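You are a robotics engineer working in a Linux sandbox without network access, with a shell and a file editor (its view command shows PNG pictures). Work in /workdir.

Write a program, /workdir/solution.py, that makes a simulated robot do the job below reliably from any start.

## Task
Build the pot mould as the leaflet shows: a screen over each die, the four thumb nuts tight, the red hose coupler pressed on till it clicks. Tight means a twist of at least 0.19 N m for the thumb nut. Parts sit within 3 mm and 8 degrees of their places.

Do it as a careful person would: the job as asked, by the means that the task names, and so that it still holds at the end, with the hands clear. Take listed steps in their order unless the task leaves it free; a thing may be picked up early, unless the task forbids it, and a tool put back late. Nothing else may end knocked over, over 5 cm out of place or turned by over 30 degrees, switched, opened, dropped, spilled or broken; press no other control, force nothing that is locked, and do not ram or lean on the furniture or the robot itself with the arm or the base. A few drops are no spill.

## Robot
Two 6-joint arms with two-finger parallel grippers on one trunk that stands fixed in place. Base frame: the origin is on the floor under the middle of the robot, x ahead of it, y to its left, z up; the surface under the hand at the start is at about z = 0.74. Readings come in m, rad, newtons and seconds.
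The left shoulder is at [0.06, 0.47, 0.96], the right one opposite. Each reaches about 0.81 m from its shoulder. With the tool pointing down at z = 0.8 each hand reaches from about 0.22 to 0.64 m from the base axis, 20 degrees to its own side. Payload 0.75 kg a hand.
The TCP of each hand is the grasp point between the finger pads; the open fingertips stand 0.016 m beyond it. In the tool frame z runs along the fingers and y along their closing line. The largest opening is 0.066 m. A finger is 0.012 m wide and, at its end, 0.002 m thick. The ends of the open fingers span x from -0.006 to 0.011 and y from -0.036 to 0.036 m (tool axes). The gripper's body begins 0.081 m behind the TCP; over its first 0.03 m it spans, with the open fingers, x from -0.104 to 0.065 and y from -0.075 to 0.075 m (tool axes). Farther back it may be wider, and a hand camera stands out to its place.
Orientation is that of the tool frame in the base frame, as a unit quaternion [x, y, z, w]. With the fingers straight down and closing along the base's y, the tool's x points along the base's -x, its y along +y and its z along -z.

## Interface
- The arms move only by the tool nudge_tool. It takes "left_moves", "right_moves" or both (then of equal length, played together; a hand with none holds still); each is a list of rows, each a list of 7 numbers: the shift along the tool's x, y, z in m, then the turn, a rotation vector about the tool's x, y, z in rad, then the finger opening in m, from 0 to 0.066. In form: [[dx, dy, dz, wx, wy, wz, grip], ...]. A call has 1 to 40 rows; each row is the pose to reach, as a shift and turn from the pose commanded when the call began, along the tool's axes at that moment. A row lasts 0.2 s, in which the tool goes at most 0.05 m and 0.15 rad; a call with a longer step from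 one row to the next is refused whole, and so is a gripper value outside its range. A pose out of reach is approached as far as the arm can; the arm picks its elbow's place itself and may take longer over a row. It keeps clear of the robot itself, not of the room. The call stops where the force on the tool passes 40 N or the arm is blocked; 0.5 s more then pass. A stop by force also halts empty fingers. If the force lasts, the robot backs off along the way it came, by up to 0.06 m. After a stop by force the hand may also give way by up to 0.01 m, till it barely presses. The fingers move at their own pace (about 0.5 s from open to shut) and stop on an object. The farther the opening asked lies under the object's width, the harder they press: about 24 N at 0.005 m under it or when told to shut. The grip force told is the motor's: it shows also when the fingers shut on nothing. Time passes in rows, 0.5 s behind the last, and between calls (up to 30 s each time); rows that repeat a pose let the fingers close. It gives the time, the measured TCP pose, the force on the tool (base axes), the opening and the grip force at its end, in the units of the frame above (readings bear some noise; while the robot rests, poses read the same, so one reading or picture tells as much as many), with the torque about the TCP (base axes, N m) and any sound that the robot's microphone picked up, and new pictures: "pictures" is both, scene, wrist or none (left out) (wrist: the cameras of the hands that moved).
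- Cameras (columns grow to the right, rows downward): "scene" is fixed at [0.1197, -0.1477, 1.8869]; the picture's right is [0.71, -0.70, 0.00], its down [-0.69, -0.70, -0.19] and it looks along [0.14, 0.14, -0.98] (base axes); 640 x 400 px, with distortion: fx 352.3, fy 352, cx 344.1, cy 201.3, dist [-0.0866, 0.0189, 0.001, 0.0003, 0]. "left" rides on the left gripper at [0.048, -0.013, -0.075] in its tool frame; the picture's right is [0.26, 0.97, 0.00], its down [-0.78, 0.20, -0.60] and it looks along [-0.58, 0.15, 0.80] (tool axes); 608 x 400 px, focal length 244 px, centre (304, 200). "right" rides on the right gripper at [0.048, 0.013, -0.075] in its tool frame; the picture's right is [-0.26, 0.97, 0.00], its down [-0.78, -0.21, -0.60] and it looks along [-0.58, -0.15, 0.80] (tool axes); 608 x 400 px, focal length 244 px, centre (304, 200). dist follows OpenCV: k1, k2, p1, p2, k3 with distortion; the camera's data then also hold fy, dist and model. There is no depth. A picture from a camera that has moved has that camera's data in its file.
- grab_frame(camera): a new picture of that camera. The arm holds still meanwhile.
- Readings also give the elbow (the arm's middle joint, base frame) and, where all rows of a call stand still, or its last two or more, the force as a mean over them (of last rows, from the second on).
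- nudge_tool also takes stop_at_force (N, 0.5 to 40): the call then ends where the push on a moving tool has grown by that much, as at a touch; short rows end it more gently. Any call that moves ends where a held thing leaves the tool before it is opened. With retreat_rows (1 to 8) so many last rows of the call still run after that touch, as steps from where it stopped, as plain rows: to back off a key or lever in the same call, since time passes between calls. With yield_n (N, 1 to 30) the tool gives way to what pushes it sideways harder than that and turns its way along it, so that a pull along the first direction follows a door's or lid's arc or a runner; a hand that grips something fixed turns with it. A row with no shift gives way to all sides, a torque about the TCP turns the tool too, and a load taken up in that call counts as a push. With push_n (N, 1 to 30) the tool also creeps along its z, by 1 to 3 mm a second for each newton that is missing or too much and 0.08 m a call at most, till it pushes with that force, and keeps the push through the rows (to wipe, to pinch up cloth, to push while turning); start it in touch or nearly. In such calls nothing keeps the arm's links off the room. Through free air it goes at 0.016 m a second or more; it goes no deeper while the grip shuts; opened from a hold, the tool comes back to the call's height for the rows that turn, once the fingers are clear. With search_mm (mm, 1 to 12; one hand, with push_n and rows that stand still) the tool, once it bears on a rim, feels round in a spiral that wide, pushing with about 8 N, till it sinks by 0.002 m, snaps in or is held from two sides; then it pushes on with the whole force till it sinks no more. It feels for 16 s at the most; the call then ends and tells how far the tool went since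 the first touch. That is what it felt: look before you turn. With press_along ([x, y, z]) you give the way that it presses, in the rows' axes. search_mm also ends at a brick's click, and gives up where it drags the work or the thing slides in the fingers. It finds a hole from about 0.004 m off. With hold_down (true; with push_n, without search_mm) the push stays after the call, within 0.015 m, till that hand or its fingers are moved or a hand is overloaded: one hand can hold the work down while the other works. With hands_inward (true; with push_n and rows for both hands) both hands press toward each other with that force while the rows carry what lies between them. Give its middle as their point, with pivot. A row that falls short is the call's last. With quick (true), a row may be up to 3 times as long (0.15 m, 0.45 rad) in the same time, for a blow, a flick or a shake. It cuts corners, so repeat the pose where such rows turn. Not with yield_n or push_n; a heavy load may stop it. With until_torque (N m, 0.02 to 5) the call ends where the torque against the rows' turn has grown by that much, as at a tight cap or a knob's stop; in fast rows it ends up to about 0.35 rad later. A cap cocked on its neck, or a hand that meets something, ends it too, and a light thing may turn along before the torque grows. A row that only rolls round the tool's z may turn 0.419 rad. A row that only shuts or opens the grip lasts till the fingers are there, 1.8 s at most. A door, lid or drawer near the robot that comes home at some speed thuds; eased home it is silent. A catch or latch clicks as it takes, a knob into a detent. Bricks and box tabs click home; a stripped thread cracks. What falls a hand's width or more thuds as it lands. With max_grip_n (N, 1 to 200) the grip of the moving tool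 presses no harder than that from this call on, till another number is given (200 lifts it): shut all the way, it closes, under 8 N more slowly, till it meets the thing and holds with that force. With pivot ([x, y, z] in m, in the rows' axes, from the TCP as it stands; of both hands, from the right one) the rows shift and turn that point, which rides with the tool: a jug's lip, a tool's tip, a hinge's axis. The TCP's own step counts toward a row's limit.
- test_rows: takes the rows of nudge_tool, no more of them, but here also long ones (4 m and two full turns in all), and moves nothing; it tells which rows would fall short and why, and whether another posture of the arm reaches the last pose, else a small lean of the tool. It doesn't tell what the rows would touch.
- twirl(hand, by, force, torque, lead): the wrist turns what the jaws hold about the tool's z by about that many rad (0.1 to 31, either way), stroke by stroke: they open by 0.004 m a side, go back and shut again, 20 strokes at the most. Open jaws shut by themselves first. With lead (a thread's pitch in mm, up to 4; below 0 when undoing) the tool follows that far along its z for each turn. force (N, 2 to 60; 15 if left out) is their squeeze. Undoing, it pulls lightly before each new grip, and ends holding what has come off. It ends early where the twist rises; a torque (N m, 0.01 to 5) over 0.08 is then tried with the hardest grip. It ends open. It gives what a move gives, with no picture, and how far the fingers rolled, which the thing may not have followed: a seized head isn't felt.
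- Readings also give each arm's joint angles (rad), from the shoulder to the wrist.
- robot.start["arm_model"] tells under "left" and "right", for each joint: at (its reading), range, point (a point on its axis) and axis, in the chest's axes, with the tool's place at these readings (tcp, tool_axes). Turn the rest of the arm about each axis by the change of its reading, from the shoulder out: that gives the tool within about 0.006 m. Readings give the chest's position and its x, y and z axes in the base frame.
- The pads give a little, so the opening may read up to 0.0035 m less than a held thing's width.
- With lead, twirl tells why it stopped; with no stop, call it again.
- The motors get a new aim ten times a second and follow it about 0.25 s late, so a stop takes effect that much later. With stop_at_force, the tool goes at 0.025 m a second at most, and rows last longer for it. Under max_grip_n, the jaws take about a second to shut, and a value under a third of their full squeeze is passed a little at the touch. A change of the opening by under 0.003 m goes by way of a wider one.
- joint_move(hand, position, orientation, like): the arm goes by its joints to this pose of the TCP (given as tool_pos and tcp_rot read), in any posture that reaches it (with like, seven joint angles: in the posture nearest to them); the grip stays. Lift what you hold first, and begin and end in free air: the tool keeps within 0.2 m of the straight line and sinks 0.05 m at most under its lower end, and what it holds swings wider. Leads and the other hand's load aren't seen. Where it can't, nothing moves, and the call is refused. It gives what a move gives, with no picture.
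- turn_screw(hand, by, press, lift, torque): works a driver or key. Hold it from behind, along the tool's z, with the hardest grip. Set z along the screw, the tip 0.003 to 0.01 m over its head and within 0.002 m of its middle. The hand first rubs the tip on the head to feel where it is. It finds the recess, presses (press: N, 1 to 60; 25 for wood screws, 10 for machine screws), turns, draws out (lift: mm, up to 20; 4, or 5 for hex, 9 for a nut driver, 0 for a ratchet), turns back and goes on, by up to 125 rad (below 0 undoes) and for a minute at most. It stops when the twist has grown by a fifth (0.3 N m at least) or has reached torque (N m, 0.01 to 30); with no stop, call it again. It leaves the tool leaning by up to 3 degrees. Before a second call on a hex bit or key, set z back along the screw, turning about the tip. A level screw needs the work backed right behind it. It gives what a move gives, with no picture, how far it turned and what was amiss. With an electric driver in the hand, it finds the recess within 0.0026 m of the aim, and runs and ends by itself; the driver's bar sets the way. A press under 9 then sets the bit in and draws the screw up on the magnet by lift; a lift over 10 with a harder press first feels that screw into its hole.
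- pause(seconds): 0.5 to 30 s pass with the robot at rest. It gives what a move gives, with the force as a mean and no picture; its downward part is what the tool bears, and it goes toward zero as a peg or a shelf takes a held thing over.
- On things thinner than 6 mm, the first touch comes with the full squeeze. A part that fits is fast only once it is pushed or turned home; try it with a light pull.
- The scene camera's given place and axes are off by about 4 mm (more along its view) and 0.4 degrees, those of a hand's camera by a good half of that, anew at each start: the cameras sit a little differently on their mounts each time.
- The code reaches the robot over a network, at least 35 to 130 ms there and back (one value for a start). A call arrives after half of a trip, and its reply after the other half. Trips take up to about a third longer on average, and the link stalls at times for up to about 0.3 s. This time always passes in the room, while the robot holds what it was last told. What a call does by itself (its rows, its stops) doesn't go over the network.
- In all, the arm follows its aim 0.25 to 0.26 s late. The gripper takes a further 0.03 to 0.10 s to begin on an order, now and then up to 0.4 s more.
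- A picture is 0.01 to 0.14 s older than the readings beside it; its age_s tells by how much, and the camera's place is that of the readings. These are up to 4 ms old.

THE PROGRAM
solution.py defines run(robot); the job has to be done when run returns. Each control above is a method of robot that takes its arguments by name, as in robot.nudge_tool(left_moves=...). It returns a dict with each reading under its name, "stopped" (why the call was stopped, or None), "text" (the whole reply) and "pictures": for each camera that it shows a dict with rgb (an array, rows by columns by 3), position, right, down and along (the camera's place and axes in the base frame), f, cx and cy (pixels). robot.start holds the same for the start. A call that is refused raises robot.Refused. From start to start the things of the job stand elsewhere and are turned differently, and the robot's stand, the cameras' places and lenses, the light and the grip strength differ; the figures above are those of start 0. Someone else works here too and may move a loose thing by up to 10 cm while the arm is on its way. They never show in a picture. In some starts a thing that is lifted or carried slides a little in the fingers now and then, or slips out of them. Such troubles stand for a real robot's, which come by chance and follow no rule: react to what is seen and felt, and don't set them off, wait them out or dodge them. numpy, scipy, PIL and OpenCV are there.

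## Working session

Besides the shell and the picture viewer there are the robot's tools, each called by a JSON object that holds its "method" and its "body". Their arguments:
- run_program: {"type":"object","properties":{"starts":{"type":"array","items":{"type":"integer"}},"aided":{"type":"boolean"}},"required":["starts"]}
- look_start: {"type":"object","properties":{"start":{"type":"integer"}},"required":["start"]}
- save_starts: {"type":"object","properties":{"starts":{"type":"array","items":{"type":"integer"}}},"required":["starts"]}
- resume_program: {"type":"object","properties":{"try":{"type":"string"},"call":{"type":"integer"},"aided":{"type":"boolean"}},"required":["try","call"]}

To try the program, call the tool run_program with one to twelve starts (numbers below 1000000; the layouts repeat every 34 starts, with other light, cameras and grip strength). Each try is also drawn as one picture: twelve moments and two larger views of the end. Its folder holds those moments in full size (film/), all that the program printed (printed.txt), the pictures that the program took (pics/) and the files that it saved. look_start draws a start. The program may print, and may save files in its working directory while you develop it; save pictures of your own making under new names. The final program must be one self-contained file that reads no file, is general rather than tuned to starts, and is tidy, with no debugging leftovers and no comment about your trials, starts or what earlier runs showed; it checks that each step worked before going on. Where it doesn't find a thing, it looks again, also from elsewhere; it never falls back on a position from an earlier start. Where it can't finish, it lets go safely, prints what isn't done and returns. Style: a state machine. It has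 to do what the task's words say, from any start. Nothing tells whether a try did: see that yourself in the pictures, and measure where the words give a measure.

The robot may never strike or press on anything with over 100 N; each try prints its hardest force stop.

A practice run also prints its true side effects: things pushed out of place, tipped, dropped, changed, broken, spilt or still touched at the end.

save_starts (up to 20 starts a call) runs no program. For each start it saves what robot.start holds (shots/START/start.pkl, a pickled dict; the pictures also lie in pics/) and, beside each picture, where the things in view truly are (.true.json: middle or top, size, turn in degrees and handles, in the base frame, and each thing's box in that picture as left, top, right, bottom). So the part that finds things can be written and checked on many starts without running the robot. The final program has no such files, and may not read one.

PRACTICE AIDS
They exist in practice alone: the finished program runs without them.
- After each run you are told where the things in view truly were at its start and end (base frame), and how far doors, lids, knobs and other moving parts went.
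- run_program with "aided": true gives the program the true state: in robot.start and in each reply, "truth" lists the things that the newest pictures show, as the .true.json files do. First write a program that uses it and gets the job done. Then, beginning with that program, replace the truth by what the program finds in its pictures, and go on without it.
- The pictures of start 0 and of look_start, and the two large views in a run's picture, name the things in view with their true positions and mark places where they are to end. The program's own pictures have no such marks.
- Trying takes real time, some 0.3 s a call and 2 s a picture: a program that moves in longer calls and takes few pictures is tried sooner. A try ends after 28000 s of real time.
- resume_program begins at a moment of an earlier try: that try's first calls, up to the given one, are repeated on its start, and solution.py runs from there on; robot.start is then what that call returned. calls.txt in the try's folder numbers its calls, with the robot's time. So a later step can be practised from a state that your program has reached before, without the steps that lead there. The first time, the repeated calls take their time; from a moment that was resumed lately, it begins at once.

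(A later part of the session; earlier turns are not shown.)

{"method": "run_program", "body": {"starts": [222,223,224,225,226,227,228,229,230,231,232,233], "aided": true}}

```text
start 222: the program ran to its end; ended at 2366 s after 1566 calls; force stops 0; side effects: none; picture: runs/029_start222/film.png
truly, at the start (base frame, m): round die middle [0.376, 0.092, 0.757], turned 78.0 degrees; round screen middle [0.521, -0.184, 0.758], turned -62.0 degrees; round die middle [0.438, 0.486, 0.757], turned 155.0 degrees; round screen middle [0.488, -0.338, 0.758], turned -147.0 degrees; round die middle [0.358, 0.456, 0.757], turned -119.0 degrees; round screen middle [0.599, -0.475, 0.758], turned 32.0 degrees; round-hole clamp bar middle [0.624, 0.373, 0.745], turned 52.0 degrees; square die middle [0.484, 0.22, 0.757], turned -2.0 degrees; square screen middle [0.419, -0.039, 0.758], turned -85.0 degrees; square die middle [0.408, 0.37, 0.757], turned -159.0 degrees; square screen middle [0.401, -0.256, 0.758], turned -81.0 degrees; square die middle [0.402, 0.155, 0.757], turned -76.0 degrees; square screen middle [0.369, -0.405, 0.758], turned 16.0 degrees; square-hole clamp bar middle [0.612, -0.275, 0.745], turned -96.0 degrees; thumb nut middle [0.692, 0.117, 0.754], turned -143.0 degrees; thumb nut middle [0.435, 0.285, 0.754], turned -48.0 degrees
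truly, at the end (base frame, m): round screen middle [0.578, 0.03, 0.79], turned 13.0 degrees; round screen middle [0.577, 0.089, 0.79], turned -72.0 degrees; round screen middle [0.577, -0.031, 0.79], turned 122.0 degrees; round-hole clamp bar middle [0.578, 0.029, 0.779], turned -90.0 degrees; square screen middle [0.513, -0.03, 0.79], turned -90.0 degrees; square screen middle [0.513, 0.03, 0.79], turned -89.0 degrees; square screen middle [0.513, 0.091, 0.79], turned 90.0 degrees; square-hole clamp bar middle [0.514, 0.031, 0.779], turned -90.0 degrees; thumb nut middle [0.513, -0.086, 0.797], turned 78.0 degrees; thumb nut middle [0.513, 0.146, 0.798], turned -23.0 degrees; thumb nut middle [0.577, -0.086, 0.798], turned -143.0 degrees; thumb nut middle [0.577, 0.146, 0.798], turned 30.0 degrees; hose coupler middle [0.639, 0.03, 0.787], turned 133.0 degrees
grasp, round die: the right arm fell short: stopped in row 7 (right hand): the held thing left the tool; the commanded pose is now the measured one
grasp, square screen: the left arm fell short: stopped in row 7 (left hand): the held thing left the tool; the commanded pose is now the measured one
grasp, round-hole bar: the left arm fell short: stopped in row 7 (left hand): the held thing left the tool; the commanded pose is now the measured one
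The mould is built.

start 223: the program ran to its end; ended at 1332 s after 1081 calls; force stops 0; side effects: none; picture: runs/029_start223/film.png
truly, at the start (base frame, m): round die middle [0.664, 0.252, 0.757], turned -48.0 degrees; round screen middle [0.37, -0.033, 0.758], turned 75.0 degrees; round die middle [0.321, 0.265, 0.757], turned -165.0 degrees; round screen middle [0.415, -0.435, 0.758], turned 125.0 degrees; round die middle [0.406, 0.407, 0.757], turned -117.0 degrees; round screen middle [0.313, -0.453, 0.758], turned -92.0 degrees; round-hole clamp bar middle [0.6, 0.512, 0.745], turned -88.0 degrees; square die middle [0.319, 0.198, 0.757], turned -19.0 degrees; square screen middle [0.342, -0.118, 0.758], turned 11.0 degrees; square die middle [0.462, 0.304, 0.757], turned -140.0 degrees; square screen middle [0.322, -0.199, 0.758], turned 176.0 degrees; square die middle [0.4, 0.151, 0.757], turned 1.0 degrees; square screen middle [0.406, -0.357, 0.758], turned -4.0 degrees; square-hole clamp bar middle [0.577, -0.208, 0.745], turned -112.0 degrees; thumb nut middle [0.591, -0.036, 0.754], turned 117.0 degrees; thumb nut middle [0.306, 0.108, 0.754], turned -85.0 degrees
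truly, at the end (base frame, m): round screen middle [0.527, 0.02, 0.79], turned 59.0 degrees; round screen middle [0.528, 0.079, 0.79], turned 161.0 degrees; round screen middle [0.527, 0.14, 0.79], turned -15.0 degrees; round-hole clamp bar middle [0.527, 0.081, 0.792], turned 90.0 degrees; square screen middle [0.464, 0.02, 0.79], turned 0.0 degrees; square screen middle [0.464, 0.14, 0.79], turned 90.0 degrees; square screen middle [0.463, 0.08, 0.79], turned 0.0 degrees; square-hole clamp bar middle [0.555, -0.216, 0.745], turned -101.0 degrees; thumb nut middle [0.344, 0.046, 0.754], turned 117.0 degrees; thumb nut middle [0.306, 0.108, 0.754], turned -85.0 degrees; thumb nut middle [0.616, 0.137, 0.754], turned 32.0 degrees; thumb nut middle [0.387, 0.257, 0.754], turned 90.0 degrees
carry, square die: the left arm fell short: stopped in row 1 (left hand): the held thing left the tool; the commanded pose is now the measured one
verify, round-hole bar: it does not sit right
grasp, round-hole bar: it is not as it seemed from above
verify, round-hole bar: it does not sit right
verify, round-hole bar: it does not sit right
locate, round-hole bar: it is not where it was
verify, round-hole bar: it does not sit right
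verify, round-hole bar: it does not sit right
verify, round-hole bar: it does not sit right
verify, round-hole bar: it does not sit right
verify, round-hole bar: it does not sit right
verify, round-hole bar: it does not sit right
locate, round-hole bar: it is not where it was
Not done: round-hole bar, square-hole bar, thumb nut, thumb nut, thumb nut, thumb nut, hose coupler

start 224: the program ran to its end; ended at 2343 s after 1518 calls; force stops 0; side effects: none; picture: runs/029_start224/film.png
truly, at the start (base frame, m): round die middle [0.365, 0.397, 0.757], turned 152.0 degrees; round screen middle [0.474, -0.346, 0.758], turned 38.0 degrees; round die middle [0.382, 0.305, 0.757], turned -19.0 degrees; round screen middle [0.412, -0.06, 0.758], turned 116.0 degrees; round die middle [0.496, 0.304, 0.757], turned -79.0 degrees; round screen middle [0.494, -0.166, 0.758], turned -6.0 degrees; round-hole clamp bar middle [0.568, 0.382, 0.745], turned -87.0 degrees; square die middle [0.701, 0.104, 0.757], turned 105.0 degrees; square screen middle [0.385, -0.29, 0.758], turned -140.0 degrees; square die middle [0.454, 0.505, 0.757], turned -55.0 degrees; square screen middle [0.481, -0.245, 0.758], turned 122.0 degrees; square die middle [0.398, 0.077, 0.757], turned -38.0 degrees; square screen middle [0.446, -0.429, 0.758], turned 23.0 degrees; square-hole clamp bar middle [0.652, -0.276, 0.745], turned 44.0 degrees; thumb nut middle [0.494, 0.366, 0.754], turned 28.0 degrees; thumb nut middle [0.644, 0.259, 0.754], turned -51.0 degrees
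truly, at the end (base frame, m): round screen middle [0.577, 0.09, 0.79], turned 143.0 degrees; round screen middle [0.577, -0.03, 0.79], turned 146.0 degrees; round screen middle [0.578, 0.031, 0.79], turned 53.0 degrees; round-hole clamp bar middle [0.578, 0.029, 0.779], turned -90.0 degrees; square screen middle [0.513, 0.09, 0.79], turned 0.0 degrees; square screen middle [0.513, -0.031, 0.79], turned -180.0 degrees; square screen middle [0.513, 0.03, 0.79], turned -179.0 degrees; square-hole clamp bar middle [0.514, 0.03, 0.779], turned 90.0 degrees; thumb nut middle [0.513, 0.146, 0.798], turned 38.0 degrees; thumb nut middle [0.577, 0.146, 0.798], turned -27.0 degrees; thumb nut middle [0.577, -0.086, 0.798], turned -54.0 degrees; thumb nut middle [0.513, -0.086, 0.797], turned -139.0 degrees; hose coupler middle [0.639, 0.03, 0.787], turned -2.0 degrees
grasp, round die: it is not as it seemed from above
The mould is built.

start 225: the program ran to its end; ended at 2141 s after 1386 calls; force stops 0; side effects: none; picture: runs/029_start225/film.png
truly, at the start (base frame, m): round die middle [0.342, 0.082, 0.757], turned -28.0 degrees; round screen middle [0.399, -0.245, 0.758], turned -138.0 degrees; round die middle [0.393, 0.255, 0.757], turned 155.0 degrees; round screen middle [0.609, -0.428, 0.758], turned 102.0 degrees; round die middle [0.348, 0.36, 0.757], turned 36.0 degrees; round screen middle [0.469, -0.439, 0.758], turned -97.0 degrees; round-hole clamp bar middle [0.602, 0.432, 0.745], turned 83.0 degrees; square die middle [0.528, 0.245, 0.757], turned -82.0 degrees; square screen middle [0.308, -0.264, 0.758], turned 73.0 degrees; square die middle [0.538, 0.174, 0.757], turned 153.0 degrees; square screen middle [0.454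, -0.351, 0.758], turned -137.0 degrees; square die middle [0.471, 0.38, 0.757], turned -98.0 degrees; square screen middle [0.366, -0.402, 0.758], turned 27.0 degrees; square-hole clamp bar middle [0.642, -0.307, 0.745], turned 180.0 degrees; thumb nut middle [0.597, 0.226, 0.754], turned -116.0 degrees; thumb nut middle [0.548, -0.177, 0.754], turned 89.0 degrees
truly, at the end (base frame, m): round screen middle [0.527, -0.08, 0.79], turned -168.0 degrees; round screen middle [0.526, -0.02, 0.79], turned 174.0 degrees; round screen middle [0.526, 0.04, 0.79], turned -111.0 degrees; round-hole clamp bar middle [0.526, -0.019, 0.779], turned -90.0 degrees; square screen middle [0.462, 0.041, 0.79], turned 180.0 degrees; square screen middle [0.462, -0.02, 0.79], turned 0.0 degrees; square screen middle [0.463, -0.08, 0.79], turned 90.0 degrees; square-hole clamp bar middle [0.462, -0.019, 0.779], turned -90.0 degrees; thumb nut middle [0.463, 0.096, 0.798], turned 177.0 degrees; thumb nut middle [0.527, -0.136, 0.798], turned 106.0 degrees; thumb nut middle [0.527, 0.096, 0.798], turned -174.0 degrees; thumb nut middle [0.463, -0.136, 0.798], turned -59.0 degrees; hose coupler middle [0.589, -0.02, 0.787], turned 11.0 degrees
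grasp, round die: it is not as it seemed from above
grasp, round-hole bar: it is not as it seemed from above
The mould is built.

start 226: the program ran to its end; ended at 2250 s after 1544 calls; force stops 0; side effects: none; picture: runs/029_start226/film.png
truly, at the start (base frame, m): round die middle [0.387, 0.239, 0.757], turned -178.0 degrees; round screen middle [0.596, -0.086, 0.758], turned 172.0 degrees; round die middle [0.337, 0.415, 0.757], turned -65.0 degrees; round screen middle [0.371, -0.057, 0.758], turned 51.0 degrees; round die middle [0.377, 0.513, 0.757], turned 32.0 degrees; round screen middle [0.323, -0.232, 0.758], turned -85.0 degrees; round-hole clamp bar middle [0.535, 0.405, 0.745], turned -90.0 degrees; square die middle [0.481, 0.579, 0.757], turned 138.0 degrees; square screen middle [0.49, -0.421, 0.758], turned -107.0 degrees; square die middle [0.391, 0.348, 0.757], turned 143.0 degrees; square screen middle [0.377, -0.403, 0.758], turned 110.0 degrees; square die middle [0.667, 0.23, 0.757], turned -57.0 degrees; square screen middle [0.467, -0.181, 0.758], turned -4.0 degrees; square-hole clamp bar middle [0.629, -0.296, 0.745], turned -68.0 degrees; thumb nut middle [0.47, 0.243, 0.754], turned -61.0 degrees; thumb nut middle [0.434, 0.408, 0.754], turned -155.0 degrees
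truly, at the end (base frame, m): round screen middle [0.528, 0.08, 0.79], turned 154.0 degrees; round screen middle [0.527, 0.02, 0.79], turned 84.0 degrees; round screen middle [0.528, 0.14, 0.79], turned -26.0 degrees; round-hole clamp bar middle [0.528, 0.081, 0.779], turned -90.0 degrees; square screen middle [0.463, 0.08, 0.79], turned -90.0 degrees; square screen middle [0.463, 0.139, 0.79], turned 90.0 degrees; square screen middle [0.464, 0.02, 0.79], turned 0.0 degrees; square-hole clamp bar middle [0.464, 0.08, 0.779], turned -90.0 degrees; thumb nut middle [0.463, -0.036, 0.798], turned -143.0 degrees; thumb nut middle [0.527, 0.196, 0.798], turned -32.0 degrees; thumb nut middle [0.463, 0.196, 0.798], turned -105.0 degrees; thumb nut middle [0.527, -0.036, 0.798], turned -43.0 degrees; hose coupler middle [0.589, 0.08, 0.787], turned 141.0 degrees
The mould is built.

start 227: the program ran to its end; ended at 2400 s after 1641 calls; force stops 0; side effects: none; picture: runs/029_start227/film.png
truly, at the start (base frame, m): round die middle [0.439, 0.165, 0.757], turned -69.0 degrees; round screen middle [0.463, -0.258, 0.758], turned 62.0 degrees; round die middle [0.745, 0.232, 0.757], turned 50.0 degrees; round screen middle [0.561, -0.566, 0.758], turned -75.0 degrees; round die middle [0.432, 0.324, 0.757], turned -2.0 degrees; round screen middle [0.668, -0.453, 0.758], turned 56.0 degrees; round-hole clamp bar middle [0.533, 0.455, 0.745], turned 169.0 degrees; square die middle [0.445, 0.232, 0.757], turned 47.0 degrees; square screen middle [0.391, -0.337, 0.758], turned 99.0 degrees; square die middle [0.397, 0.007, 0.757], turned 105.0 degrees; square screen middle [0.482, -0.378, 0.758], turned -131.0 degrees; square die middle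 [0.549, 0.138, 0.757], turned 52.0 degrees; square screen middle [0.37, -0.225, 0.758], turned 35.0 degrees; square-hole clamp bar middle [0.586, -0.39, 0.745], turned -91.0 degrees; thumb nut middle [0.403, -0.063, 0.754], turned 178.0 degrees; thumb nut middle [0.556, 0.257, 0.754], turned 159.0 degrees
truly, at the end (base frame, m): round screen middle [0.577, -0.13, 0.79], turned -13.0 degrees; round screen middle [0.577, -0.069, 0.79], turned 45.0 degrees; round screen middle [0.576, -0.01, 0.79], turned 54.0 degrees; round-hole clamp bar middle [0.576, -0.07, 0.779], turned 90.0 degrees; square screen middle [0.512, -0.07, 0.79], turned 0.0 degrees; square screen middle [0.513, -0.01, 0.79], turned 0.0 degrees; square screen middle [0.513, -0.129, 0.79], turned 90.0 degrees; square-hole clamp bar middle [0.512, -0.069, 0.779], turned -90.0 degrees; thumb nut middle [0.577, 0.046, 0.798], turned 71.0 degrees; thumb nut middle [0.513, -0.186, 0.798], turned -121.0 degrees; thumb nut middle [0.577, -0.186, 0.798], turned -133.0 degrees; thumb nut middle [0.513, 0.046, 0.798], turned -59.0 degrees; hose coupler middle [0.639, -0.07, 0.787], turned 147.0 degrees
locate, round die: it is not where it was
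The mould is built.

start 228: the program ran to its end; ended at 2127 s after 1470 calls; force stops 0; side effects: none; picture: runs/029_start228/film.png
truly, at the start (base frame, m): round die middle [0.657, 0.132, 0.757], turned 87.0 degrees; round screen middle [0.335, -0.358, 0.758], turned -176.0 degrees; round die middle [0.342, 0.144, 0.757], turned 1.0 degrees; round screen middle [0.647, -0.471, 0.758], turned 103.0 degrees; round die middle [0.419, 0.346, 0.757], turned 70.0 degrees; round screen middle [0.332, -0.681, 0.758], turned 6.0 degrees; round-hole clamp bar middle [0.525, 0.152, 0.745], turned -94.0 degrees; square die middle [0.347, 0.282, 0.757], turned -102.0 degrees; square screen middle [0.442, -0.392, 0.758], turned 39.0 degrees; square die middle [0.36, -0.017, 0.757], turned -69.0 degrees; square screen middle [0.416, -0.635, 0.758], turned 130.0 degrees; square die middle [0.386, -0.289, 0.757], turned 54.0 degrees; square screen middle [0.341, -0.518, 0.758], turned -148.0 degrees; square-hole clamp bar middle [0.535, -0.495, 0.745], turned -90.0 degrees; thumb nut middle [0.36, 0.2, 0.754], turned 104.0 degrees; thumb nut middle [0.411, -0.19, 0.754], turned -166.0 degrees
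truly, at the end (base frame, m): round screen middle [0.527, -0.23, 0.79], turned -146.0 degrees; round screen middle [0.527, -0.111, 0.79], turned 133.0 degrees; round screen middle [0.526, -0.171, 0.79], turned 171.0 degrees; round-hole clamp bar middle [0.526, -0.17, 0.779], turned -90.0 degrees; square screen middle [0.462, -0.11, 0.79], turned 90.0 degrees; square screen middle [0.462, -0.17, 0.79], turned 90.0 degrees; square screen middle [0.462, -0.23, 0.79], turned -180.0 degrees; square-hole clamp bar middle [0.462, -0.17, 0.779], turned 90.0 degrees; thumb nut middle [0.463, -0.286, 0.798], turned -163.0 degrees; thumb nut middle [0.527, -0.286, 0.798], turned -114.0 degrees; thumb nut middle [0.463, -0.054, 0.798], turned 27.0 degrees; thumb nut middle [0.527, -0.054, 0.798], turned 5.0 degrees; hose coupler middle [0.589, -0.17, 0.787], turned 110.0 degrees
The mould is built.

start 229: the program ran to its end; ended at 2129 s after 1398 calls; force stops 0; side effects: none; picture: runs/029_start229/film.png
truly, at the start (base frame, m): round die middle [0.289, 0.242, 0.757], turned -159.0 degrees; round screen middle [0.442, -0.258, 0.758], turned -93.0 degrees; round die middle [0.304, 0.337, 0.757], turned 162.0 degrees; round screen middle [0.511, -0.335, 0.758], turned -109.0 degrees; round die middle [0.316, 0.071, 0.757], turned 157.0 degrees; round screen middle [0.39, -0.364, 0.758], turned 172.0 degrees; round-hole clamp bar middle [0.446, 0.3, 0.745], turned -95.0 degrees; square die middle [0.535, 0.285, 0.757], turned -16.0 degrees; square screen middle [0.515, -0.215, 0.758], turned -94.0 degrees; square die middle [0.536, 0.179, 0.757], turned -69.0 degrees; square screen middle [0.334, -0.285, 0.758], turned 9.0 degrees;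 square die middle [0.315, -0.127, 0.757], turned -74.0 degrees; square screen middle [0.305, -0.447, 0.758], turned 144.0 degrees; square-hole clamp bar middle [0.665, -0.361, 0.745], turned 86.0 degrees; thumb nut middle [0.632, 0.034, 0.754], turned 9.0 degrees; thumb nut middle [0.288, -0.016, 0.754], turned -136.0 degrees
truly, at the end (base frame, m): round screen middle [0.476, -0.02, 0.79], turned -17.0 degrees; round screen middle [0.476, 0.039, 0.79], turned -3.0 degrees; round screen middle [0.476, -0.081, 0.79], turned -113.0 degrees; round-hole clamp bar middle [0.477, -0.021, 0.779], turned -90.0 degrees; square screen middle [0.413, -0.019, 0.79], turned 0.0 degrees; square screen middle [0.412, 0.04, 0.79], turned 0.0 degrees; square screen middle [0.413, -0.079, 0.79], turned -180.0 degrees; square-hole clamp bar middle [0.412, -0.02, 0.779], turned -90.0 degrees; thumb nut middle [0.413, -0.136, 0.798], turned -58.0 degrees; thumb nut middle [0.477, 0.096, 0.798], turned -84.0 degrees; thumb nut middle [0.413, 0.096, 0.798], turned -101.0 degrees; thumb nut middle [0.477, -0.136, 0.798], turned -37.0 degrees; hose coupler middle [0.539, -0.02, 0.787], turned 107.0 degrees
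insert, square die: it does not go down to its seat
grasp, round screen: it is not as it seemed from above
grasp, hose coupler: the right arm fell short: stopped in row 7 (right hand): the held thing left the tool; the commanded pose is now the measured one
The mould is built.

start 230: the program ran to its end; ended at 2358 s after 1601 calls; force stops 0; side effects: none; picture: runs/029_start230/film.png
truly, at the start (base frame, m): round die middle [0.626, 0.191, 0.757], turned 12.0 degrees; round screen middle [0.569, -0.482, 0.758], turned -177.0 degrees; round die middle [0.453, 0.071, 0.757], turned 155.0 degrees; round screen middle [0.329, -0.452, 0.758], turned -52.0 degrees; round die middle [0.366, 0.352, 0.757], turned -102.0 degrees; round screen middle [0.462, -0.514, 0.758], turned -156.0 degrees; round-hole clamp bar middle [0.549, 0.153, 0.745], turned 87.0 degrees; square die middle [0.334, 0.207, 0.757], turned -40.0 degrees; square screen middle [0.322, -0.578, 0.758], turned 169.0 degrees; square die middle [0.429, 0.297, 0.757], turned -5.0 degrees; square screen middle [0.351, -0.287, 0.758], turned -68.0 degrees; square die middle [0.421, 0.238, 0.757], turned 67.0 degrees; square screen middle [0.456, -0.648, 0.758], turned -87.0 degrees; square-hole clamp bar middle [0.67, -0.484, 0.745], turned 103.0 degrees; thumb nut middle [0.293, 0.049, 0.754], turned -111.0 degrees; thumb nut middle [0.355, -0.063, 0.754], turned 169.0 degrees
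truly, at the end (base frame, m): round screen middle [0.526, -0.06, 0.79], turned -117.0 degrees; round screen middle [0.527, -0.12, 0.79], turned 67.0 degrees; round screen middle [0.527, -0.18, 0.79], turned -45.0 degrees; round-hole clamp bar middle [0.526, -0.121, 0.779], turned 90.0 degrees; square screen middle [0.462, -0.18, 0.79], turned -90.0 degrees; square screen middle [0.463, -0.119, 0.79], turned -90.0 degrees; square screen middle [0.463, -0.06, 0.79], turned 90.0 degrees; square-hole clamp bar middle [0.462, -0.12, 0.779], turned 90.0 degrees; thumb nut middle [0.527, -0.004, 0.798], turned 110.0 degrees; thumb nut middle [0.463, -0.004, 0.798], turned 130.0 degrees; thumb nut middle [0.527, -0.236, 0.798], turned -38.0 degrees; thumb nut middle [0.463, -0.236, 0.798], turned -31.0 degrees; hose coupler middle [0.589, -0.12, 0.787], turned 63.0 degrees
The mould is built.

start 231: the program ran to its end; ended at 2173 s after 1430 calls; force stops 0; side effects: none; picture: runs/029_start231/film.png
truly, at the start (base frame, m): round die middle [0.38, 0.43, 0.757], turned -1.0 degrees; round screen middle [0.399, -0.197, 0.758], turned 85.0 degrees; round die middle [0.315, 0.501, 0.757], turned 8.0 degrees; round screen middle [0.327, -0.132, 0.758], turned -8.0 degrees; round die middle [0.33, 0.351, 0.757], turned -67.0 degrees; round screen middle [0.62, -0.026, 0.758], turned -109.0 degrees; round-hole clamp bar middle [0.564, 0.512, 0.745], turned 60.0 degrees; square die middle [0.455, 0.687, 0.757], turned 48.0 degrees; square screen middle [0.329, -0.328, 0.758], turned 72.0 degrees; square die middle [0.422, 0.542, 0.757], turned 174.0 degrees; square screen middle [0.609, 0.057, 0.758], turned -113.0 degrees; square die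 middle [0.368, 0.2, 0.757], turned 114.0 degrees; square screen middle [0.461, -0.346, 0.758], turned -8.0 degrees; square-hole clamp bar middle [0.637, -0.225, 0.745], turned 26.0 degrees; thumb nut middle [0.371, 0.27, 0.754], turned 170.0 degrees; thumb nut middle [0.304, 0.171, 0.754], turned -45.0 degrees
truly, at the end (base frame, m): round screen middle [0.527, 0.18, 0.79], turned -169.0 degrees; round screen middle [0.528, 0.12, 0.79], turned 23.0 degrees; round screen middle [0.528, 0.24, 0.79], turned -93.0 degrees; round-hole clamp bar middle [0.527, 0.179, 0.779], turned -90.0 degrees; square screen middle [0.463, 0.239, 0.79], turned -180.0 degrees; square screen middle [0.463, 0.12, 0.79], turned -90.0 degrees; square screen middle [0.463, 0.18, 0.79], turned 0.0 degrees; square-hole clamp bar middle [0.464, 0.179, 0.779], turned 90.0 degrees; thumb nut middle [0.463, 0.296, 0.798], turned -166.0 degrees; thumb nut middle [0.527, 0.296, 0.798], turned 40.0 degrees; thumb nut middle [0.527, 0.064, 0.798], turned -6.0 degrees; thumb nut middle [0.463, 0.064, 0.798], turned 50.0 degrees; hose coupler middle [0.589, 0.18, 0.787], turned -11.0 degrees
The mould is built.

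start 232: the program ran to its end; ended at 2079 s after 1419 calls; force stops 0; side effects: none; picture: runs/029_start232/film.png
truly, at the start (base frame, m): round die middle [0.348, 0.15, 0.757], turned -16.0 degrees; round screen middle [0.461, -0.157, 0.758], turned 180.0 degrees; round die middle [0.345, 0.372, 0.757], turned 143.0 degrees; round screen middle [0.43, -0.309, 0.758], turned -117.0 degrees; round die middle [0.389, 0.498, 0.757], turned -31.0 degrees; round screen middle [0.613, -0.195, 0.758], turned 81.0 degrees; round-hole clamp bar middle [0.535, 0.405, 0.745], turned -90.0 degrees; square die middle [0.38, 0.221, 0.757], turned -80.0 degrees; square screen middle [0.373, -0.108, 0.758], turned -9.0 degrees; square die middle [0.413, 0.276, 0.757], turned -172.0 degrees; square screen middle [0.326, -0.243, 0.758], turned -105.0 degrees; square die middle [0.326, 0.078, 0.757], turned -130.0 degrees; square screen middle [0.417, -0.393, 0.758], turned -160.0 degrees; square-hole clamp bar middle [0.535, -0.245, 0.745], turned -90.0 degrees; thumb nut middle [0.417, 0.334, 0.754], turned -6.0 degrees; thumb nut middle [0.598, 0.353, 0.754], turned -166.0 degrees
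truly, at the end (base frame, m): round screen middle [0.527, 0.021, 0.79], turned -124.0 degrees; round screen middle [0.527, 0.14, 0.79], turned -13.0 degrees; round screen middle [0.527, 0.081, 0.79], turned 164.0 degrees; round-hole clamp bar middle [0.528, 0.08, 0.779], turned -90.0 degrees; square screen middle [0.464, 0.019, 0.79], turned 90.0 degrees; square screen middle [0.463, 0.14, 0.79], turned -90.0 degrees; square screen middle [0.464, 0.081, 0.79], turned 0.0 degrees; square-hole clamp bar middle [0.464, 0.08, 0.779], turned -90.0 degrees; thumb nut middle [0.463, 0.196, 0.798], turned 127.0 degrees; thumb nut middle [0.527, 0.196, 0.798], turned -106.0 degrees; thumb nut middle [0.463, -0.036, 0.798], turned -137.0 degrees; thumb nut middle [0.527, -0.036, 0.798], turned 54.0 degrees; hose coupler middle [0.589, 0.08, 0.787], turned -60.0 degrees
insert, round screen: it does not go down to its seat
screw, thumb nut: the fingers did not close on it
The mould is built.

start 233: the program ran to its end; ended at 2086 s after 1450 calls; force stops 0; side effects: none; picture: runs/029_start233/film.png
truly, at the start (base frame, m): round die middle [0.615, 0.276, 0.757], turned 162.0 degrees; round screen middle [0.375, 0.038, 0.758], turned 32.0 degrees; round die middle [0.31, 0.683, 0.757], turned -101.0 degrees; round screen middle [0.428, -0.067, 0.758], turned -25.0 degrees; round die middle [0.338, 0.386, 0.757], turned 3.0 degrees; round screen middle [0.437, -0.163, 0.758], turned 111.0 degrees; round-hole clamp bar middle [0.636, 0.624, 0.745], turned 60.0 degrees; square die middle [0.317, 0.487, 0.757], turned 127.0 degrees; square screen middle [0.56, -0.016, 0.758], turned 19.0 degrees; square die middle [0.425, 0.584, 0.757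], turned -21.0 degrees; square screen middle [0.355, -0.147, 0.758], turned 5.0 degrees; square die middle [0.586, 0.433, 0.757], turned -160.0 degrees; square screen middle [0.425, -0.359, 0.758], turned -33.0 degrees; square-hole clamp bar middle [0.641, -0.219, 0.745], turned -63.0 degrees; thumb nut middle [0.527, 0.389, 0.754], turned -65.0 degrees; thumb nut middle [0.333, 0.191, 0.754], turned 155.0 degrees
truly, at the end (base frame, m): round screen middle [0.527, 0.12, 0.79], turned 31.0 degrees; round screen middle [0.527, 0.18, 0.79], turned -26.0 degrees; round screen middle [0.528, 0.239, 0.79], turned 155.0 degrees; round-hole clamp bar middle [0.528, 0.179, 0.779], turned -90.0 degrees; square screen middle [0.464, 0.18, 0.79], turned 0.0 degrees; square screen middle [0.463, 0.12, 0.79], turned 90.0 degrees; square screen middle [0.464, 0.24, 0.79], turned -90.0 degrees; square-hole clamp bar middle [0.464, 0.179, 0.779], turned -90.0 degrees; thumb nut middle [0.527, 0.064, 0.798], turned -62.0 degrees; thumb nut middle [0.527, 0.296, 0.798], turned -102.0 degrees; thumb nut middle [0.463, 0.296, 0.798], turned 43.0 degrees; thumb nut middle [0.463, 0.064, 0.798], turned -86.0 degrees; hose coupler middle [0.589, 0.18, 0.787], turned -146.0 degrees
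insert, square die: it does not go in
grasp, square die: it is not as it seemed from above
The mould is built.
```

```bash
cd /workdir/runs/029_start223 && grep -n "plan round-hole" log.txt | head; n=$(grep -n "plan round-hole" log.txt | head -1 | cut -d: -f1); tail -n +$((n-5)) log.txt | grep -v settle | cut -c1-330 | head -130
```

```text
665:[644 844s]   plan round-hole bar (594.1 516.3 740.0 y2.3 l0.0) left cost 0.5 tilt 15 [  0. -15.   5.] to (32.0 0.0 34.3 y0.0 l0.0) [-0.04  0.93  1.12  0.26  1.13 -1.77]
713:[694 901s]   plan round-hole bar (524.0 81.4 789.4 y1.0 l12.8) left cost 4.3 tilt 32 [ 0. 15.  5.] to (32.0 0.0 34.3 y0.0 l0.0) [-0.55  0.77  1.37 -0.65  0.63  1.49]
724:[703 912s]   plan round-hole bar (523.5 85.6 788.1 y0.3 l6.4) left cost 2.5 tilt 21 [ 0. 15.  5.] to (32.0 0.0 34.3 y0.0 l0.0) [-0.55  0.93  0.98 -0.4   1.08  1.16]
773:[752 961s]   plan round-hole bar (522.9 85.7 788.2 y0.3 l6.4) left cost 3.6 tilt 21 [ 0. 15.  5.] to (32.0 0.0 34.3 y0.0 l0.0) [-0.55  0.92  0.99 -0.4   1.08  1.16]
833:[805 1027s]   plan round-hole bar (524.0 85.4 788.1 y0.4 l6.4) left cost 0.5 tilt 21 [ 0. 15.  5.] to (32.0 0.0 34.3 y0.0 l0.0) [-0.55  0.93  0.98 -0.4   1.09  1.16]
875:[846 1073s]   plan round-hole bar (523.3 85.1 787.9 y0.4 l6.3) left cost 1.6 tilt 21 [ 0. 15.  5.] to (32.0 0.0 34.3 y0.0 l0.0) [-0.55  0.92  0.99 -0.4   1.07  1.16]
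923:[895 1124s]   plan round-hole bar (523.7 85.6 788.0 y0.6 l6.3) left cost 2.6 tilt 21 [ 0. 15.  5.] to (32.0 0.0 34.3 y0.0 l0.0) [-0.55  0.92  0.99 -0.39  1.08  1.15]
971:[943 1174s]   plan round-hole bar (522.3 85.5 788.0 y0.0 l6.3) left cost 3.7 tilt 21 [ 0. 15.  5.] to (32.0 0.0 34.3 y0.0 l0.0) [-0.55  0.92  0.99 -0.4   1.08  1.16]
1017:[990 1222s]   plan round-hole bar (521.7 85.6 788.1 y-0.3 l6.3) left cost 4.8 tilt 21 [ 0. 15.  5.] to (32.0 0.0 34.3 y0.0 l0.0) [-0.55  0.92  0.99 -0.4   1.08  1.17]
1064:[1037 1273s]   plan round-hole bar (523.8 85.5 788.0 y0.6 l6.3) left cost 5.6 tilt 21 [ 0. 15.  5.] to (32.0 0.0 34.3 y0.0 l0.0) [-0.55  0.92  0.99 -0.39  1.08  1.15]
[640 834s] CHOOSE
[640 834s] LOCATE
[644 844s]   seek round-hole bar ['r0 0.88', 's0 0.52'] [-0.55  0.09  0.  ] 
[644 844s]   look v0644_l merit 0.88 shake 0.8mm 0.12deg
[644 844s] GRASP
[644 844s]   plan round-hole bar (594.1 516.3 740.0 y2.3 l0.0) left cost 0.5 tilt 15 [  0. -15.   5.] to (32.0 0.0 34.3 y0.0 l0.0) [-0.04  0.93  1.12  0.26  1.13 -1.77]
[648 848s]   seek round-hole bar ['r0 0.89', 's0 0.51'] [0.02 0.4  0.  ] 
[648 848s]   look v0648_l merit 0.93 shake 0.4mm 0.05deg
[651 852s]   shut [0.56 0.72 0.2 ] F [-1. -0.  2.] M [-0.1  -0.22 -0.04] open 56.4 sq 33 [('round-hole clamp bar', [0.601, 0.512, 0.745], -88.0, 0, [0.74, 0.75])]
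[652 854s] CARRY
[654 855s]   held round-hole bar 0.96 ['0.96', '0.96', '0.97'] [-0.02  0.22 -0.17 -1.88  6.29 -0.24]
[654 855s]   look v0654_l merit 0.94 shake 0.0mm 0.00deg
[654 855s]   carry cost 0.1 yaw -90 tilt 15 [-0.59  0.97  0.91 -0.27  1.12  1.06] F [ 0. -1. -4.] M [ 0.01 -0.04  0.03] open 56.4 sq 33
[656 865s] ALIGN
[658 866s]   held round-hole bar 0.95 ['0.95', '0.95', '0.39'] [ -0.03  -0.25  -0.59 -30.31  -0.83   3.52]
[658 866s]   look v0658_l merit 0.64 shake 0.1mm 0.05deg bar2:0.13/0.36 coupler18:0.06/1.00
[663 870s]   held round-hole bar 0.95 ['0.95', '0.81', '0.74'] [-0.04  0.01 -0.07 -0.76 -1.93  0.44]
[663 870s]   look v0663_l merit 0.65 shake 0.2mm 0.06deg bar2:0.17/0.39 coupler18:0.05/1.00
[667 873s]   held round-hole bar 0.88 ['0.88', '0.57', '0.49'] [ 0.02 -0.03 -0.02  0.11  4.5  -0.07]
[667 873s]   look v0667_l merit 0.65 shake 0.1mm 0.12deg bar2:0.16/0.60 coupler18:0.09/1.00
[672 877s]   over [-0.21  0.43 20.8 ] F [ 4. -2. -2.] M [-0.04 -0.05  0.  ] open 56.5 sq 33 [('round screen', [0.528, 0.079, 0.79], 161.0, 0, [0.772, 0.809]), ('round die', [0.527, 0.08, 0.789], 136.0, 0, [0.772, 0.806]), ('round-hole clamp bar', [0.526, 0.08, 0.8], 90.0, 3, [0.789, 0.812])]
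[672 877s] INSERT
[673 878s]   wiggle 0.0 [-0.91  0.99 13.57] F [ 2. -1. -1.] M [-0.1   0.05 -0.06] open 56.6 sq 33
[674 878s]   wiggle 0.0 [ 0.87  0.67 11.94] F [-2.  1.  1.] M [0.   0.14 0.03] open 56.5 sq 33
[674 878s] RELEASE
[678 882s]   look v0678_l merit 0.51 shake 0.1mm 0.07deg bar2:0.13/1.00 coupler18:0.13/1.00
[678 882s] VERIFY
[678 882s]   sits round-hole bar (-1.4 -0.2 2.5 y-1.5 l3.5) 0.47/0.48 [('round screen', [0.528, 0.079, 0.79], 161.0, 0, [0.772, 0.809]), ('round die', [0.527, 0.08, 0.789], 136.0, 0, [0.772, 0.806]), ('round-hole clamp bar', [0.527, 0.081, 0.792], 90.0, 7, [0.772, 0.813])]
[683 889s]   look v0683_l merit 0.54 shake 0.3mm 0.09deg bar1:0.22/0.57 coupler18:0.00/0.32
[683 889s]   sits round-hole bar (-1.4 -0.2 2.5 y-1.5 l3.5) 0.22/0.57 [('round screen', [0.528, 0.079, 0.79], 161.0, 0, [0.772, 0.809]), ('round die', [0.527, 0.08, 0.789], 136.0, 0, [0.772, 0.806]), ('round-hole clamp bar', [0.527, 0.081, 0.792], 90.0, 7, [0.772, 0.813])]
[686 892s]   look v0686_l merit 0.51 shake 0.3mm 0.07deg bar1:0.23/0.65
[686 892s]   sits round-hole bar (-0.0 -0.0 0.0 y0.0 l0.0) 0.23/0.65 [('round screen', [0.528, 0.079, 0.79], 161.0, 0, [0.772, 0.809]), ('round die', [0.527, 0.08, 0.789], 136.0, 0, [0.772, 0.806]), ('round-hole clamp bar', [0.527, 0.081, 0.792], 90.0, 7, [0.772, 0.813])]
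[689 897s]   look v0689_l merit 0.52 shake 0.3mm 0.11deg bar2:0.12/1.00 coupler18:0.05/1.00
[689 897s]   sits round-hole bar (-0.9 1.5 5.8 y-0.8 l2.7) 0.46/0.61 [('round screen', [0.528, 0.079, 0.79], 161.0, 0, [0.772, 0.809]), ('round die', [0.527, 0.08, 0.789], 136.0, 0, [0.772, 0.806]), ('round-hole clamp bar', [0.527, 0.081, 0.792], 90.0, 7, [0.772, 0.813])]
[689 897s] TROUBLE it does not sit right
[689 897s] RECOVER
[690 898s] CHOOSE
[690 898s] LOCATE
[694 901s]   seek round-hole bar ['r16 0.53', 's8 0.47'] [ 0.2  -3.12 10.15] PROPPED
[694 901s]   look v0694_l merit 0.61 shake 0.2mm 0.11deg bar2:0.14/0.75 coupler18:0.12/1.00
[694 901s] GRASP
[694 901s]   plan round-hole bar (524.0 81.4 789.4 y1.0 l12.8) left cost 4.3 tilt 32 [ 0. 15.  5.] to (32.0 0.0 34.3 y0.0 l0.0) [-0.55  0.77  1.37 -0.65  0.63  1.49]
[698 906s]   seek round-hole bar ['r7 0.76', 's6 0.43'] [ 0.44  3.68 -1.64] PROPPED
[698 906s]   look v0698_l merit 0.65 shake 0.1mm 0.12deg bar2:0.18/0.57 coupler18:0.09/1.00
[698 906s] TROUBLE it is not as it seemed from above
[698 906s] RECOVER
[700 910s] CHOOSE
[700 910s] LOCATE
[703 912s]   seek round-hole bar ['r7 0.79', 's7 0.50'] [-0.19 -0.05  0.29] PROPPED
[703 912s]   look v0703_l merit 0.65 shake 0.3mm 0.10deg bar2:0.16/0.84 coupler18:0.09/1.00
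[703 912s] GRASP
[703 912s]   plan round-hole bar (523.5 85.6 788.1 y0.3 l6.4) left cost 2.5 tilt 21 [ 0. 15.  5.] to (32.0 0.0 34.3 y0.0 l0.0) [-0.55  0.93  0.98 -0.4   1.08  1.16]
[707 916s]   seek round-hole bar ['r7 0.79', 's7 0.49'] [-0.02 -0.12  0.09] PROPPED
[707 916s]   look v0707_l merit 0.64 shake 0.1mm 0.09deg bar2:0.17/0.86 coupler18:0.07/1.00
[713 922s]   shut [ 0.08  0.63 -0.4 ] F [ 2. -2. -1.] M [0.06 0.02 0.  ] open 56.5 sq 33 [('round screen', [0.528, 0.079, 0.79], 161.0, 0, [0.772, 0.809]), ('round die', [0.527, 0.08, 0.789], 136.0, 0, [0.772, 0.806]), ('round-hole clamp bar', [0.528, 0.081, 0.792], 90.0, 7, [0.772, 0.813])]
[714 924s] CARRY
[716 925s]   held round-hole bar 0.94 ['0.94', '0.91', '0.62'] [-0.13 -0.28 -0.32 -4.28  7.01 -1.95]
[716 925s]   look v0716_l merit 0.69 shake 0.2mm 0.07deg bar2:0.17/0.38 coupler18:0.10/0.66
[716 925s]   carry cost 0.2 yaw -90 tilt 15 [-0.6   0.96  0.93 -0.26  1.1   1.06] F [-0. -0. -4.] M [ 0.05 -0.02 -0.01] open 56.5 sq 33
[717 926s] ALIGN
[719 927s]   held round-hole bar 0.95 ['0.95', '0.85', '0.58'] [-0.02  0.03 -0.01  0.4  -0.51  0.73]
[719 927s]   look v0719_l merit 0.67 shake 0.1mm 0.07deg bar2:0.15/0.34 coupler18:0.05/1.00
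[722 929s]   held round-hole bar 0.95 ['0.95', '0.51', '0.86'] [-0.01 -0.   -0.01 -0.08 -1.12  0.08]
[722 929s]   look v0722_l merit 0.67 shake 0.2mm 0.04deg bar2:0.14/0.39 coupler18:0.04/1.00
[726 932s]   held round-hole bar 0.84 ['0.84', '0.55', '0.55'] [-0.02  0.    0.16 -4.83 -0.63  0.56]
[726 932s]   look v0726_l merit 0.64 shake 0.2mm 0.13deg bar2:0.16/0.68 coupler18:0.08/1.00
[731 936s]   over [-0.55  0.55 21.15] F [ 4. -2. -1.] M [-0.1   0.04  0.07] open 56.5 sq 33 [('round screen', [0.528, 0.079, 0.79], 161.0, 0, [0.772, 0.809]), ('round die', [0.527, 0.08, 0.789], 136.0, 0, [0.772, 0.806]), ('round-hole clamp bar', [0.526, 0.08, 0.801], 90.0, 2, [0.79, 0.812])]
[731 936s] INSERT
[732 937s]   wiggle 0.0 [-0.71  1.14 14.67] F [ 1. -1.  1.] M [-0.15  0.06  0.  ] open 56.5 sq 33
[733 938s]   wiggle 0.0 [ 0.73  0.93 10.88] F [0. 1. 3.] M [ 0.13  0.21 -0.04] open 56.5 sq 33
[733 938s] RELEASE
[737 942s]   look v0737_l merit 0.52 shake 0.1mm 0.12deg bar2:0.13/1.00 coupler18:0.09/1.00
[737 942s] VERIFY
[737 942s]   sits round-hole bar (-2.0 1.1 2.7 y-1.4 l3.4) 0.48/0.50 [('round screen', [0.528, 0.079, 0.79], 161.0, 0, [0.772, 0.809]), ('round die', [0.527, 0.08, 0.789], 136.0, 0, [0.772, 0.806]), ('round-hole clamp bar', [0.527, 0.081, 0.792], 90.0, 7, [0.772, 0.813])]
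[742 949s]   look v0742_l merit 0.52 shake 0.2mm 0.11deg bar1:0.20/0.58
[742 949s]   sits round-hole bar (-2.0 1.1 2.7 y-1.4 l3.4) 0.20/0.58 [('round screen', [0.528, 0.079, 0.79], 161.0, 0, [0.772, 0.809]), ('round die', [0.527, 0.08, 0.789], 136.0, 0, [0.772, 0.806]), ('round-hole clamp bar', [0.527, 0.081, 0.792], 90.0, 7, [0.772, 0.813])]
[745 952s]   look v0745_l merit 0.52 shake 0.3mm 0.06deg bar1:0.24/0.65
[745 952s]   sits round-hole bar (-0.0 -0.0 0.0 y0.0 l0.0) 0.24/0.65 [('round screen', [0.528, 0.079, 0.79], 161.0, 0, [0.772, 0.809]), ('round die', [0.527, 0.08, 0.789], 136.0, 0, [0.772, 0.806]), ('round-hole clamp bar', [0.527, 0.081, 0.792], 90.0, 7, [0.772, 0.813])]
[748 957s]   look v0748_l merit 0.54 shake 0.3mm 0.10deg bar2:0.12/1.00 coupler18:0.05/1.00
[748 957s]   sits round-hole bar (-1.7 1.3 8.8 y-0.7 l5.0) 0.51/0.61 [('round screen', [0.528, 0.079, 0.79], 161.0, 0, [0.772, 0.809]), ('round die', [0.527, 0.08, 0.789], 136.0, 0, [0.772, 0.806]), ('round-hole clamp bar', [0.527, 0.081, 0.792], 90.0, 7, [0.772, 0.813])]
[748 957s] TROUBLE it does not sit right
[748 957s] RECOVER
[749 958s] CHOOSE
[749 958s] LOCATE
[752 961s]   seek round-hole bar ['r6 0.77', 's4 0.37'] [0.76 0.33 4.94] PROPPED
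[752 961s]   look v0752_l merit 0.64 shake 0.1mm 0.05deg bar2:0.18/0.86 coupler18:0.10/1.00
[752 961s] GRASP
[752 961s]   plan round-hole bar (522.9 85.7 788.2 y0.3 l6.4) left cost 3.6 tilt 21 [ 0. 15.  5.] to (32.0 0.0 34.3 y0.0 l0.0) [-0.55  0.92  0.99 -0.4   1.08  1.16]
[756 965s]   seek round-hole bar ['r7 0.78', 's7 0.50'] [-0.04 -0.31 -0.01] PROPPED
[756 965s]   look v0756_l merit 0.64 shake 0.1mm 0.11deg bar2:0.18/0.86 coupler18:0.07/1.00
[759 970s]   shut [ 1.04  0.2  -1.54] F [-1.  1.  3.] M [-0.09 -0.08  0.05] open 56.7 sq 33 [('round screen', [0.528, 0.079, 0.79], 161.0, 0, [0.772, 0.809]), ('round die', [0.527, 0.08, 0.789], 136.0, 0, [0.772, 0.806]), ('round-hole clamp bar', [0.528, 0.081, 0.792], 90.0, 7, [0.772, 0.813])]
[760 971s] CARRY
[762 972s]   held round-hole bar 0.94 ['0.94', '0.92', '0.55'] [-0.09 -0.66 -0.31 -7.12 -0.65 -3.33]
[762 972s]   look v0762_l merit 0.68 shake 0.2mm 0.06deg bar2:0.11/0.36 coupler18:0.11/0.66
[762 972s]   carry cost 0.2 yaw -89 tilt 15 [-0.59  0.97  0.91 -0.26  1.12  1.05] F [ 0. -1. -4.] M [ 0.03 -0.01 -0.04] open 56.7 sq 34
[763 974s] ALIGN
[765 975s]   held round-hole bar 0.96 ['0.96', '0.92', '0.58'] [ 0.01 -0.06 -0.05  0.26 -1.23  0.38]
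[765 975s]   look v0765_l merit 0.67 shake 0.2mm 0.02deg bar2:0.13/0.33 coupler18:0.08/0.95
[769 978s]   held round-hole bar 0.96 ['0.96', '0.84', '0.47'] [ 0.02 -0.05 -0.05 -0.19  0.24  0.  ]
[769 978s]   look v0769_l merit 0.67 shake 0.1mm 0.08deg bar2:0.17/0.41 coupler18:0.08/1.00
[772 980s]   held round-hole bar 0.85 ['0.85', '0.56', '0.50'] [-0.03  0.02  0.01  0.42 -3.68  0.13]
[772 980s]   look v0772_l merit 0.65 shake 0.3mm 0.10deg bar2:0.16/0.66 coupler18:0.08/1.00
[777 984s]   over [-0.28  0.56 22.24] F [ 2. -1. -1.] M [-0.08  0.07  0.08] open 56.7 sq 33 [('round screen', [0.528, 0.079, 0.79], 161.0, 0, [0.772, 0.809]), ('round die', [0.527, 0.08, 0.789], 136.0, 0, [0.772, 0.806]), ('round-hole clamp bar', [0.527, 0.08, 0.802], 90.0, 2, [0.792, 0.811])]
[777 984s] INSERT
[778 985s]   wiggle 0.0 [-0.52  0.88 13.35] F [ 0. -0.  0.] M [-0.13  0.06 -0.11] open 56.8 sq 33
[779 986s]   wiggle 0.0 [ 0.62  0.9  10.93] F [-2.  2.  3.] M [0.2  0.05 0.14] open 56.7 sq 32
[779 986s] RELEASE
[783 990s]   look v0783_l merit 0.51 shake 0.2mm 0.08deg bar2:0.13/1.00 coupler18:0.13/1.00
[783 990s] VERIFY
[783 990s]   sits round-hole bar (-1.5 -0.2 0.5 y-1.0 l2.2) 0.44/0.50 [('round screen', [0.528, 0.079, 0.79], 161.0, 0, [0.772, 0.809]), ('round die', [0.527, 0.08, 0.789], 136.0, 0, [0.772, 0.806]), ('round-hole clamp bar', [0.528, 0.081, 0.792], 90.0, 7, [0.772, 0.813])]
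[788 996s]   look v0788_l merit 0.51 shake 0.3mm 0.08deg bar1:0.19/0.55 coupler18:0.00/0.34
[788 996s]   sits round-hole bar (-1.5 -0.2 0.5 y-1.0 l2.2) 0.19/0.55 [('round screen', [0.528, 0.079, 0.79], 161.0, 0, [0.772, 0.809]), ('round die', [0.527, 0.08, 0.789], 136.0, 0, [0.772, 0.806]), ('round-hole clamp bar', [0.528, 0.081, 0.792], 90.0, 7, [0.772, 0.813])]
[791 999s]   look v0791_l merit 0.51 shake 0.3mm 0.05deg bar1:0.22/0.65
[791 999s]   sits round-hole bar (-0.0 -0.0 0.0 y0.0 l0.0) 0.22/0.65 [('round screen', [0.528, 0.079, 0.79], 161.0, 0, [0.772, 0.809]), ('round die', [0.527, 0.08, 0.789], 136.0, 0, [0.772, 0.806]), ('round-hole clamp bar', [0.528, 0.081, 0.792], 90.0, 7, [0.772, 0.813])]
[794 1004s]   look v0794_l merit 0.53 shake 0.3mm 0.10deg bar2:0.14/1.00 coupler18:0.06/1.00
[794 1004s]   sits round-hole bar (-0.8 0.6 6.8 y-0.7 l4.8) 0.46/0.61 [('round screen', [0.528, 0.079, 0.79], 161.0, 0, [0.772, 0.809]), ('round die', [0.527, 0.08, 0.789], 136.0, 0, [0.772, 0.806]), ('round-hole clamp bar', [0.528, 0.081, 0.792], 90.0, 7, [0.772, 0.813])]
[794 1004s] TROUBLE it does not sit right
[794 1004s] RECOVER
[795 1006s] CHOOSE
[795 1006s] LOCATE
[798 1008s]   seek round-hole bar ['r7 0.49', 's6 0.47'] [-2.63 66.17  9.98] PROPPED
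[798 1008s] FORGET round-hole bar [0.52 0.09 0.79]
[798 1008s]   look v0798_l merit 0.49 shake 0.1mm 0.07deg bar1:0.16/1.00 screen15:0.37/0.62 screen16:0.34/0.84 coupler17:0.07/1.00
[798 1008s] TROUBLE it is not where it was
[798 1008s] RECOVER
[799 1011s] CHOOSE
[799 1011s] SEARCH
[802 1015s] sighted round-hole bar (523.9 84.9 787.9 y0.4 l6.5) 0.76
[802 1015s] sighted round-hole bar (523.9 84.9 787.9 y0.4 l6.5) 0.76
[802 1015s] sighted round-hole bar (524.0 84.9 787.9 y0.5 l6.5) 0.75
```

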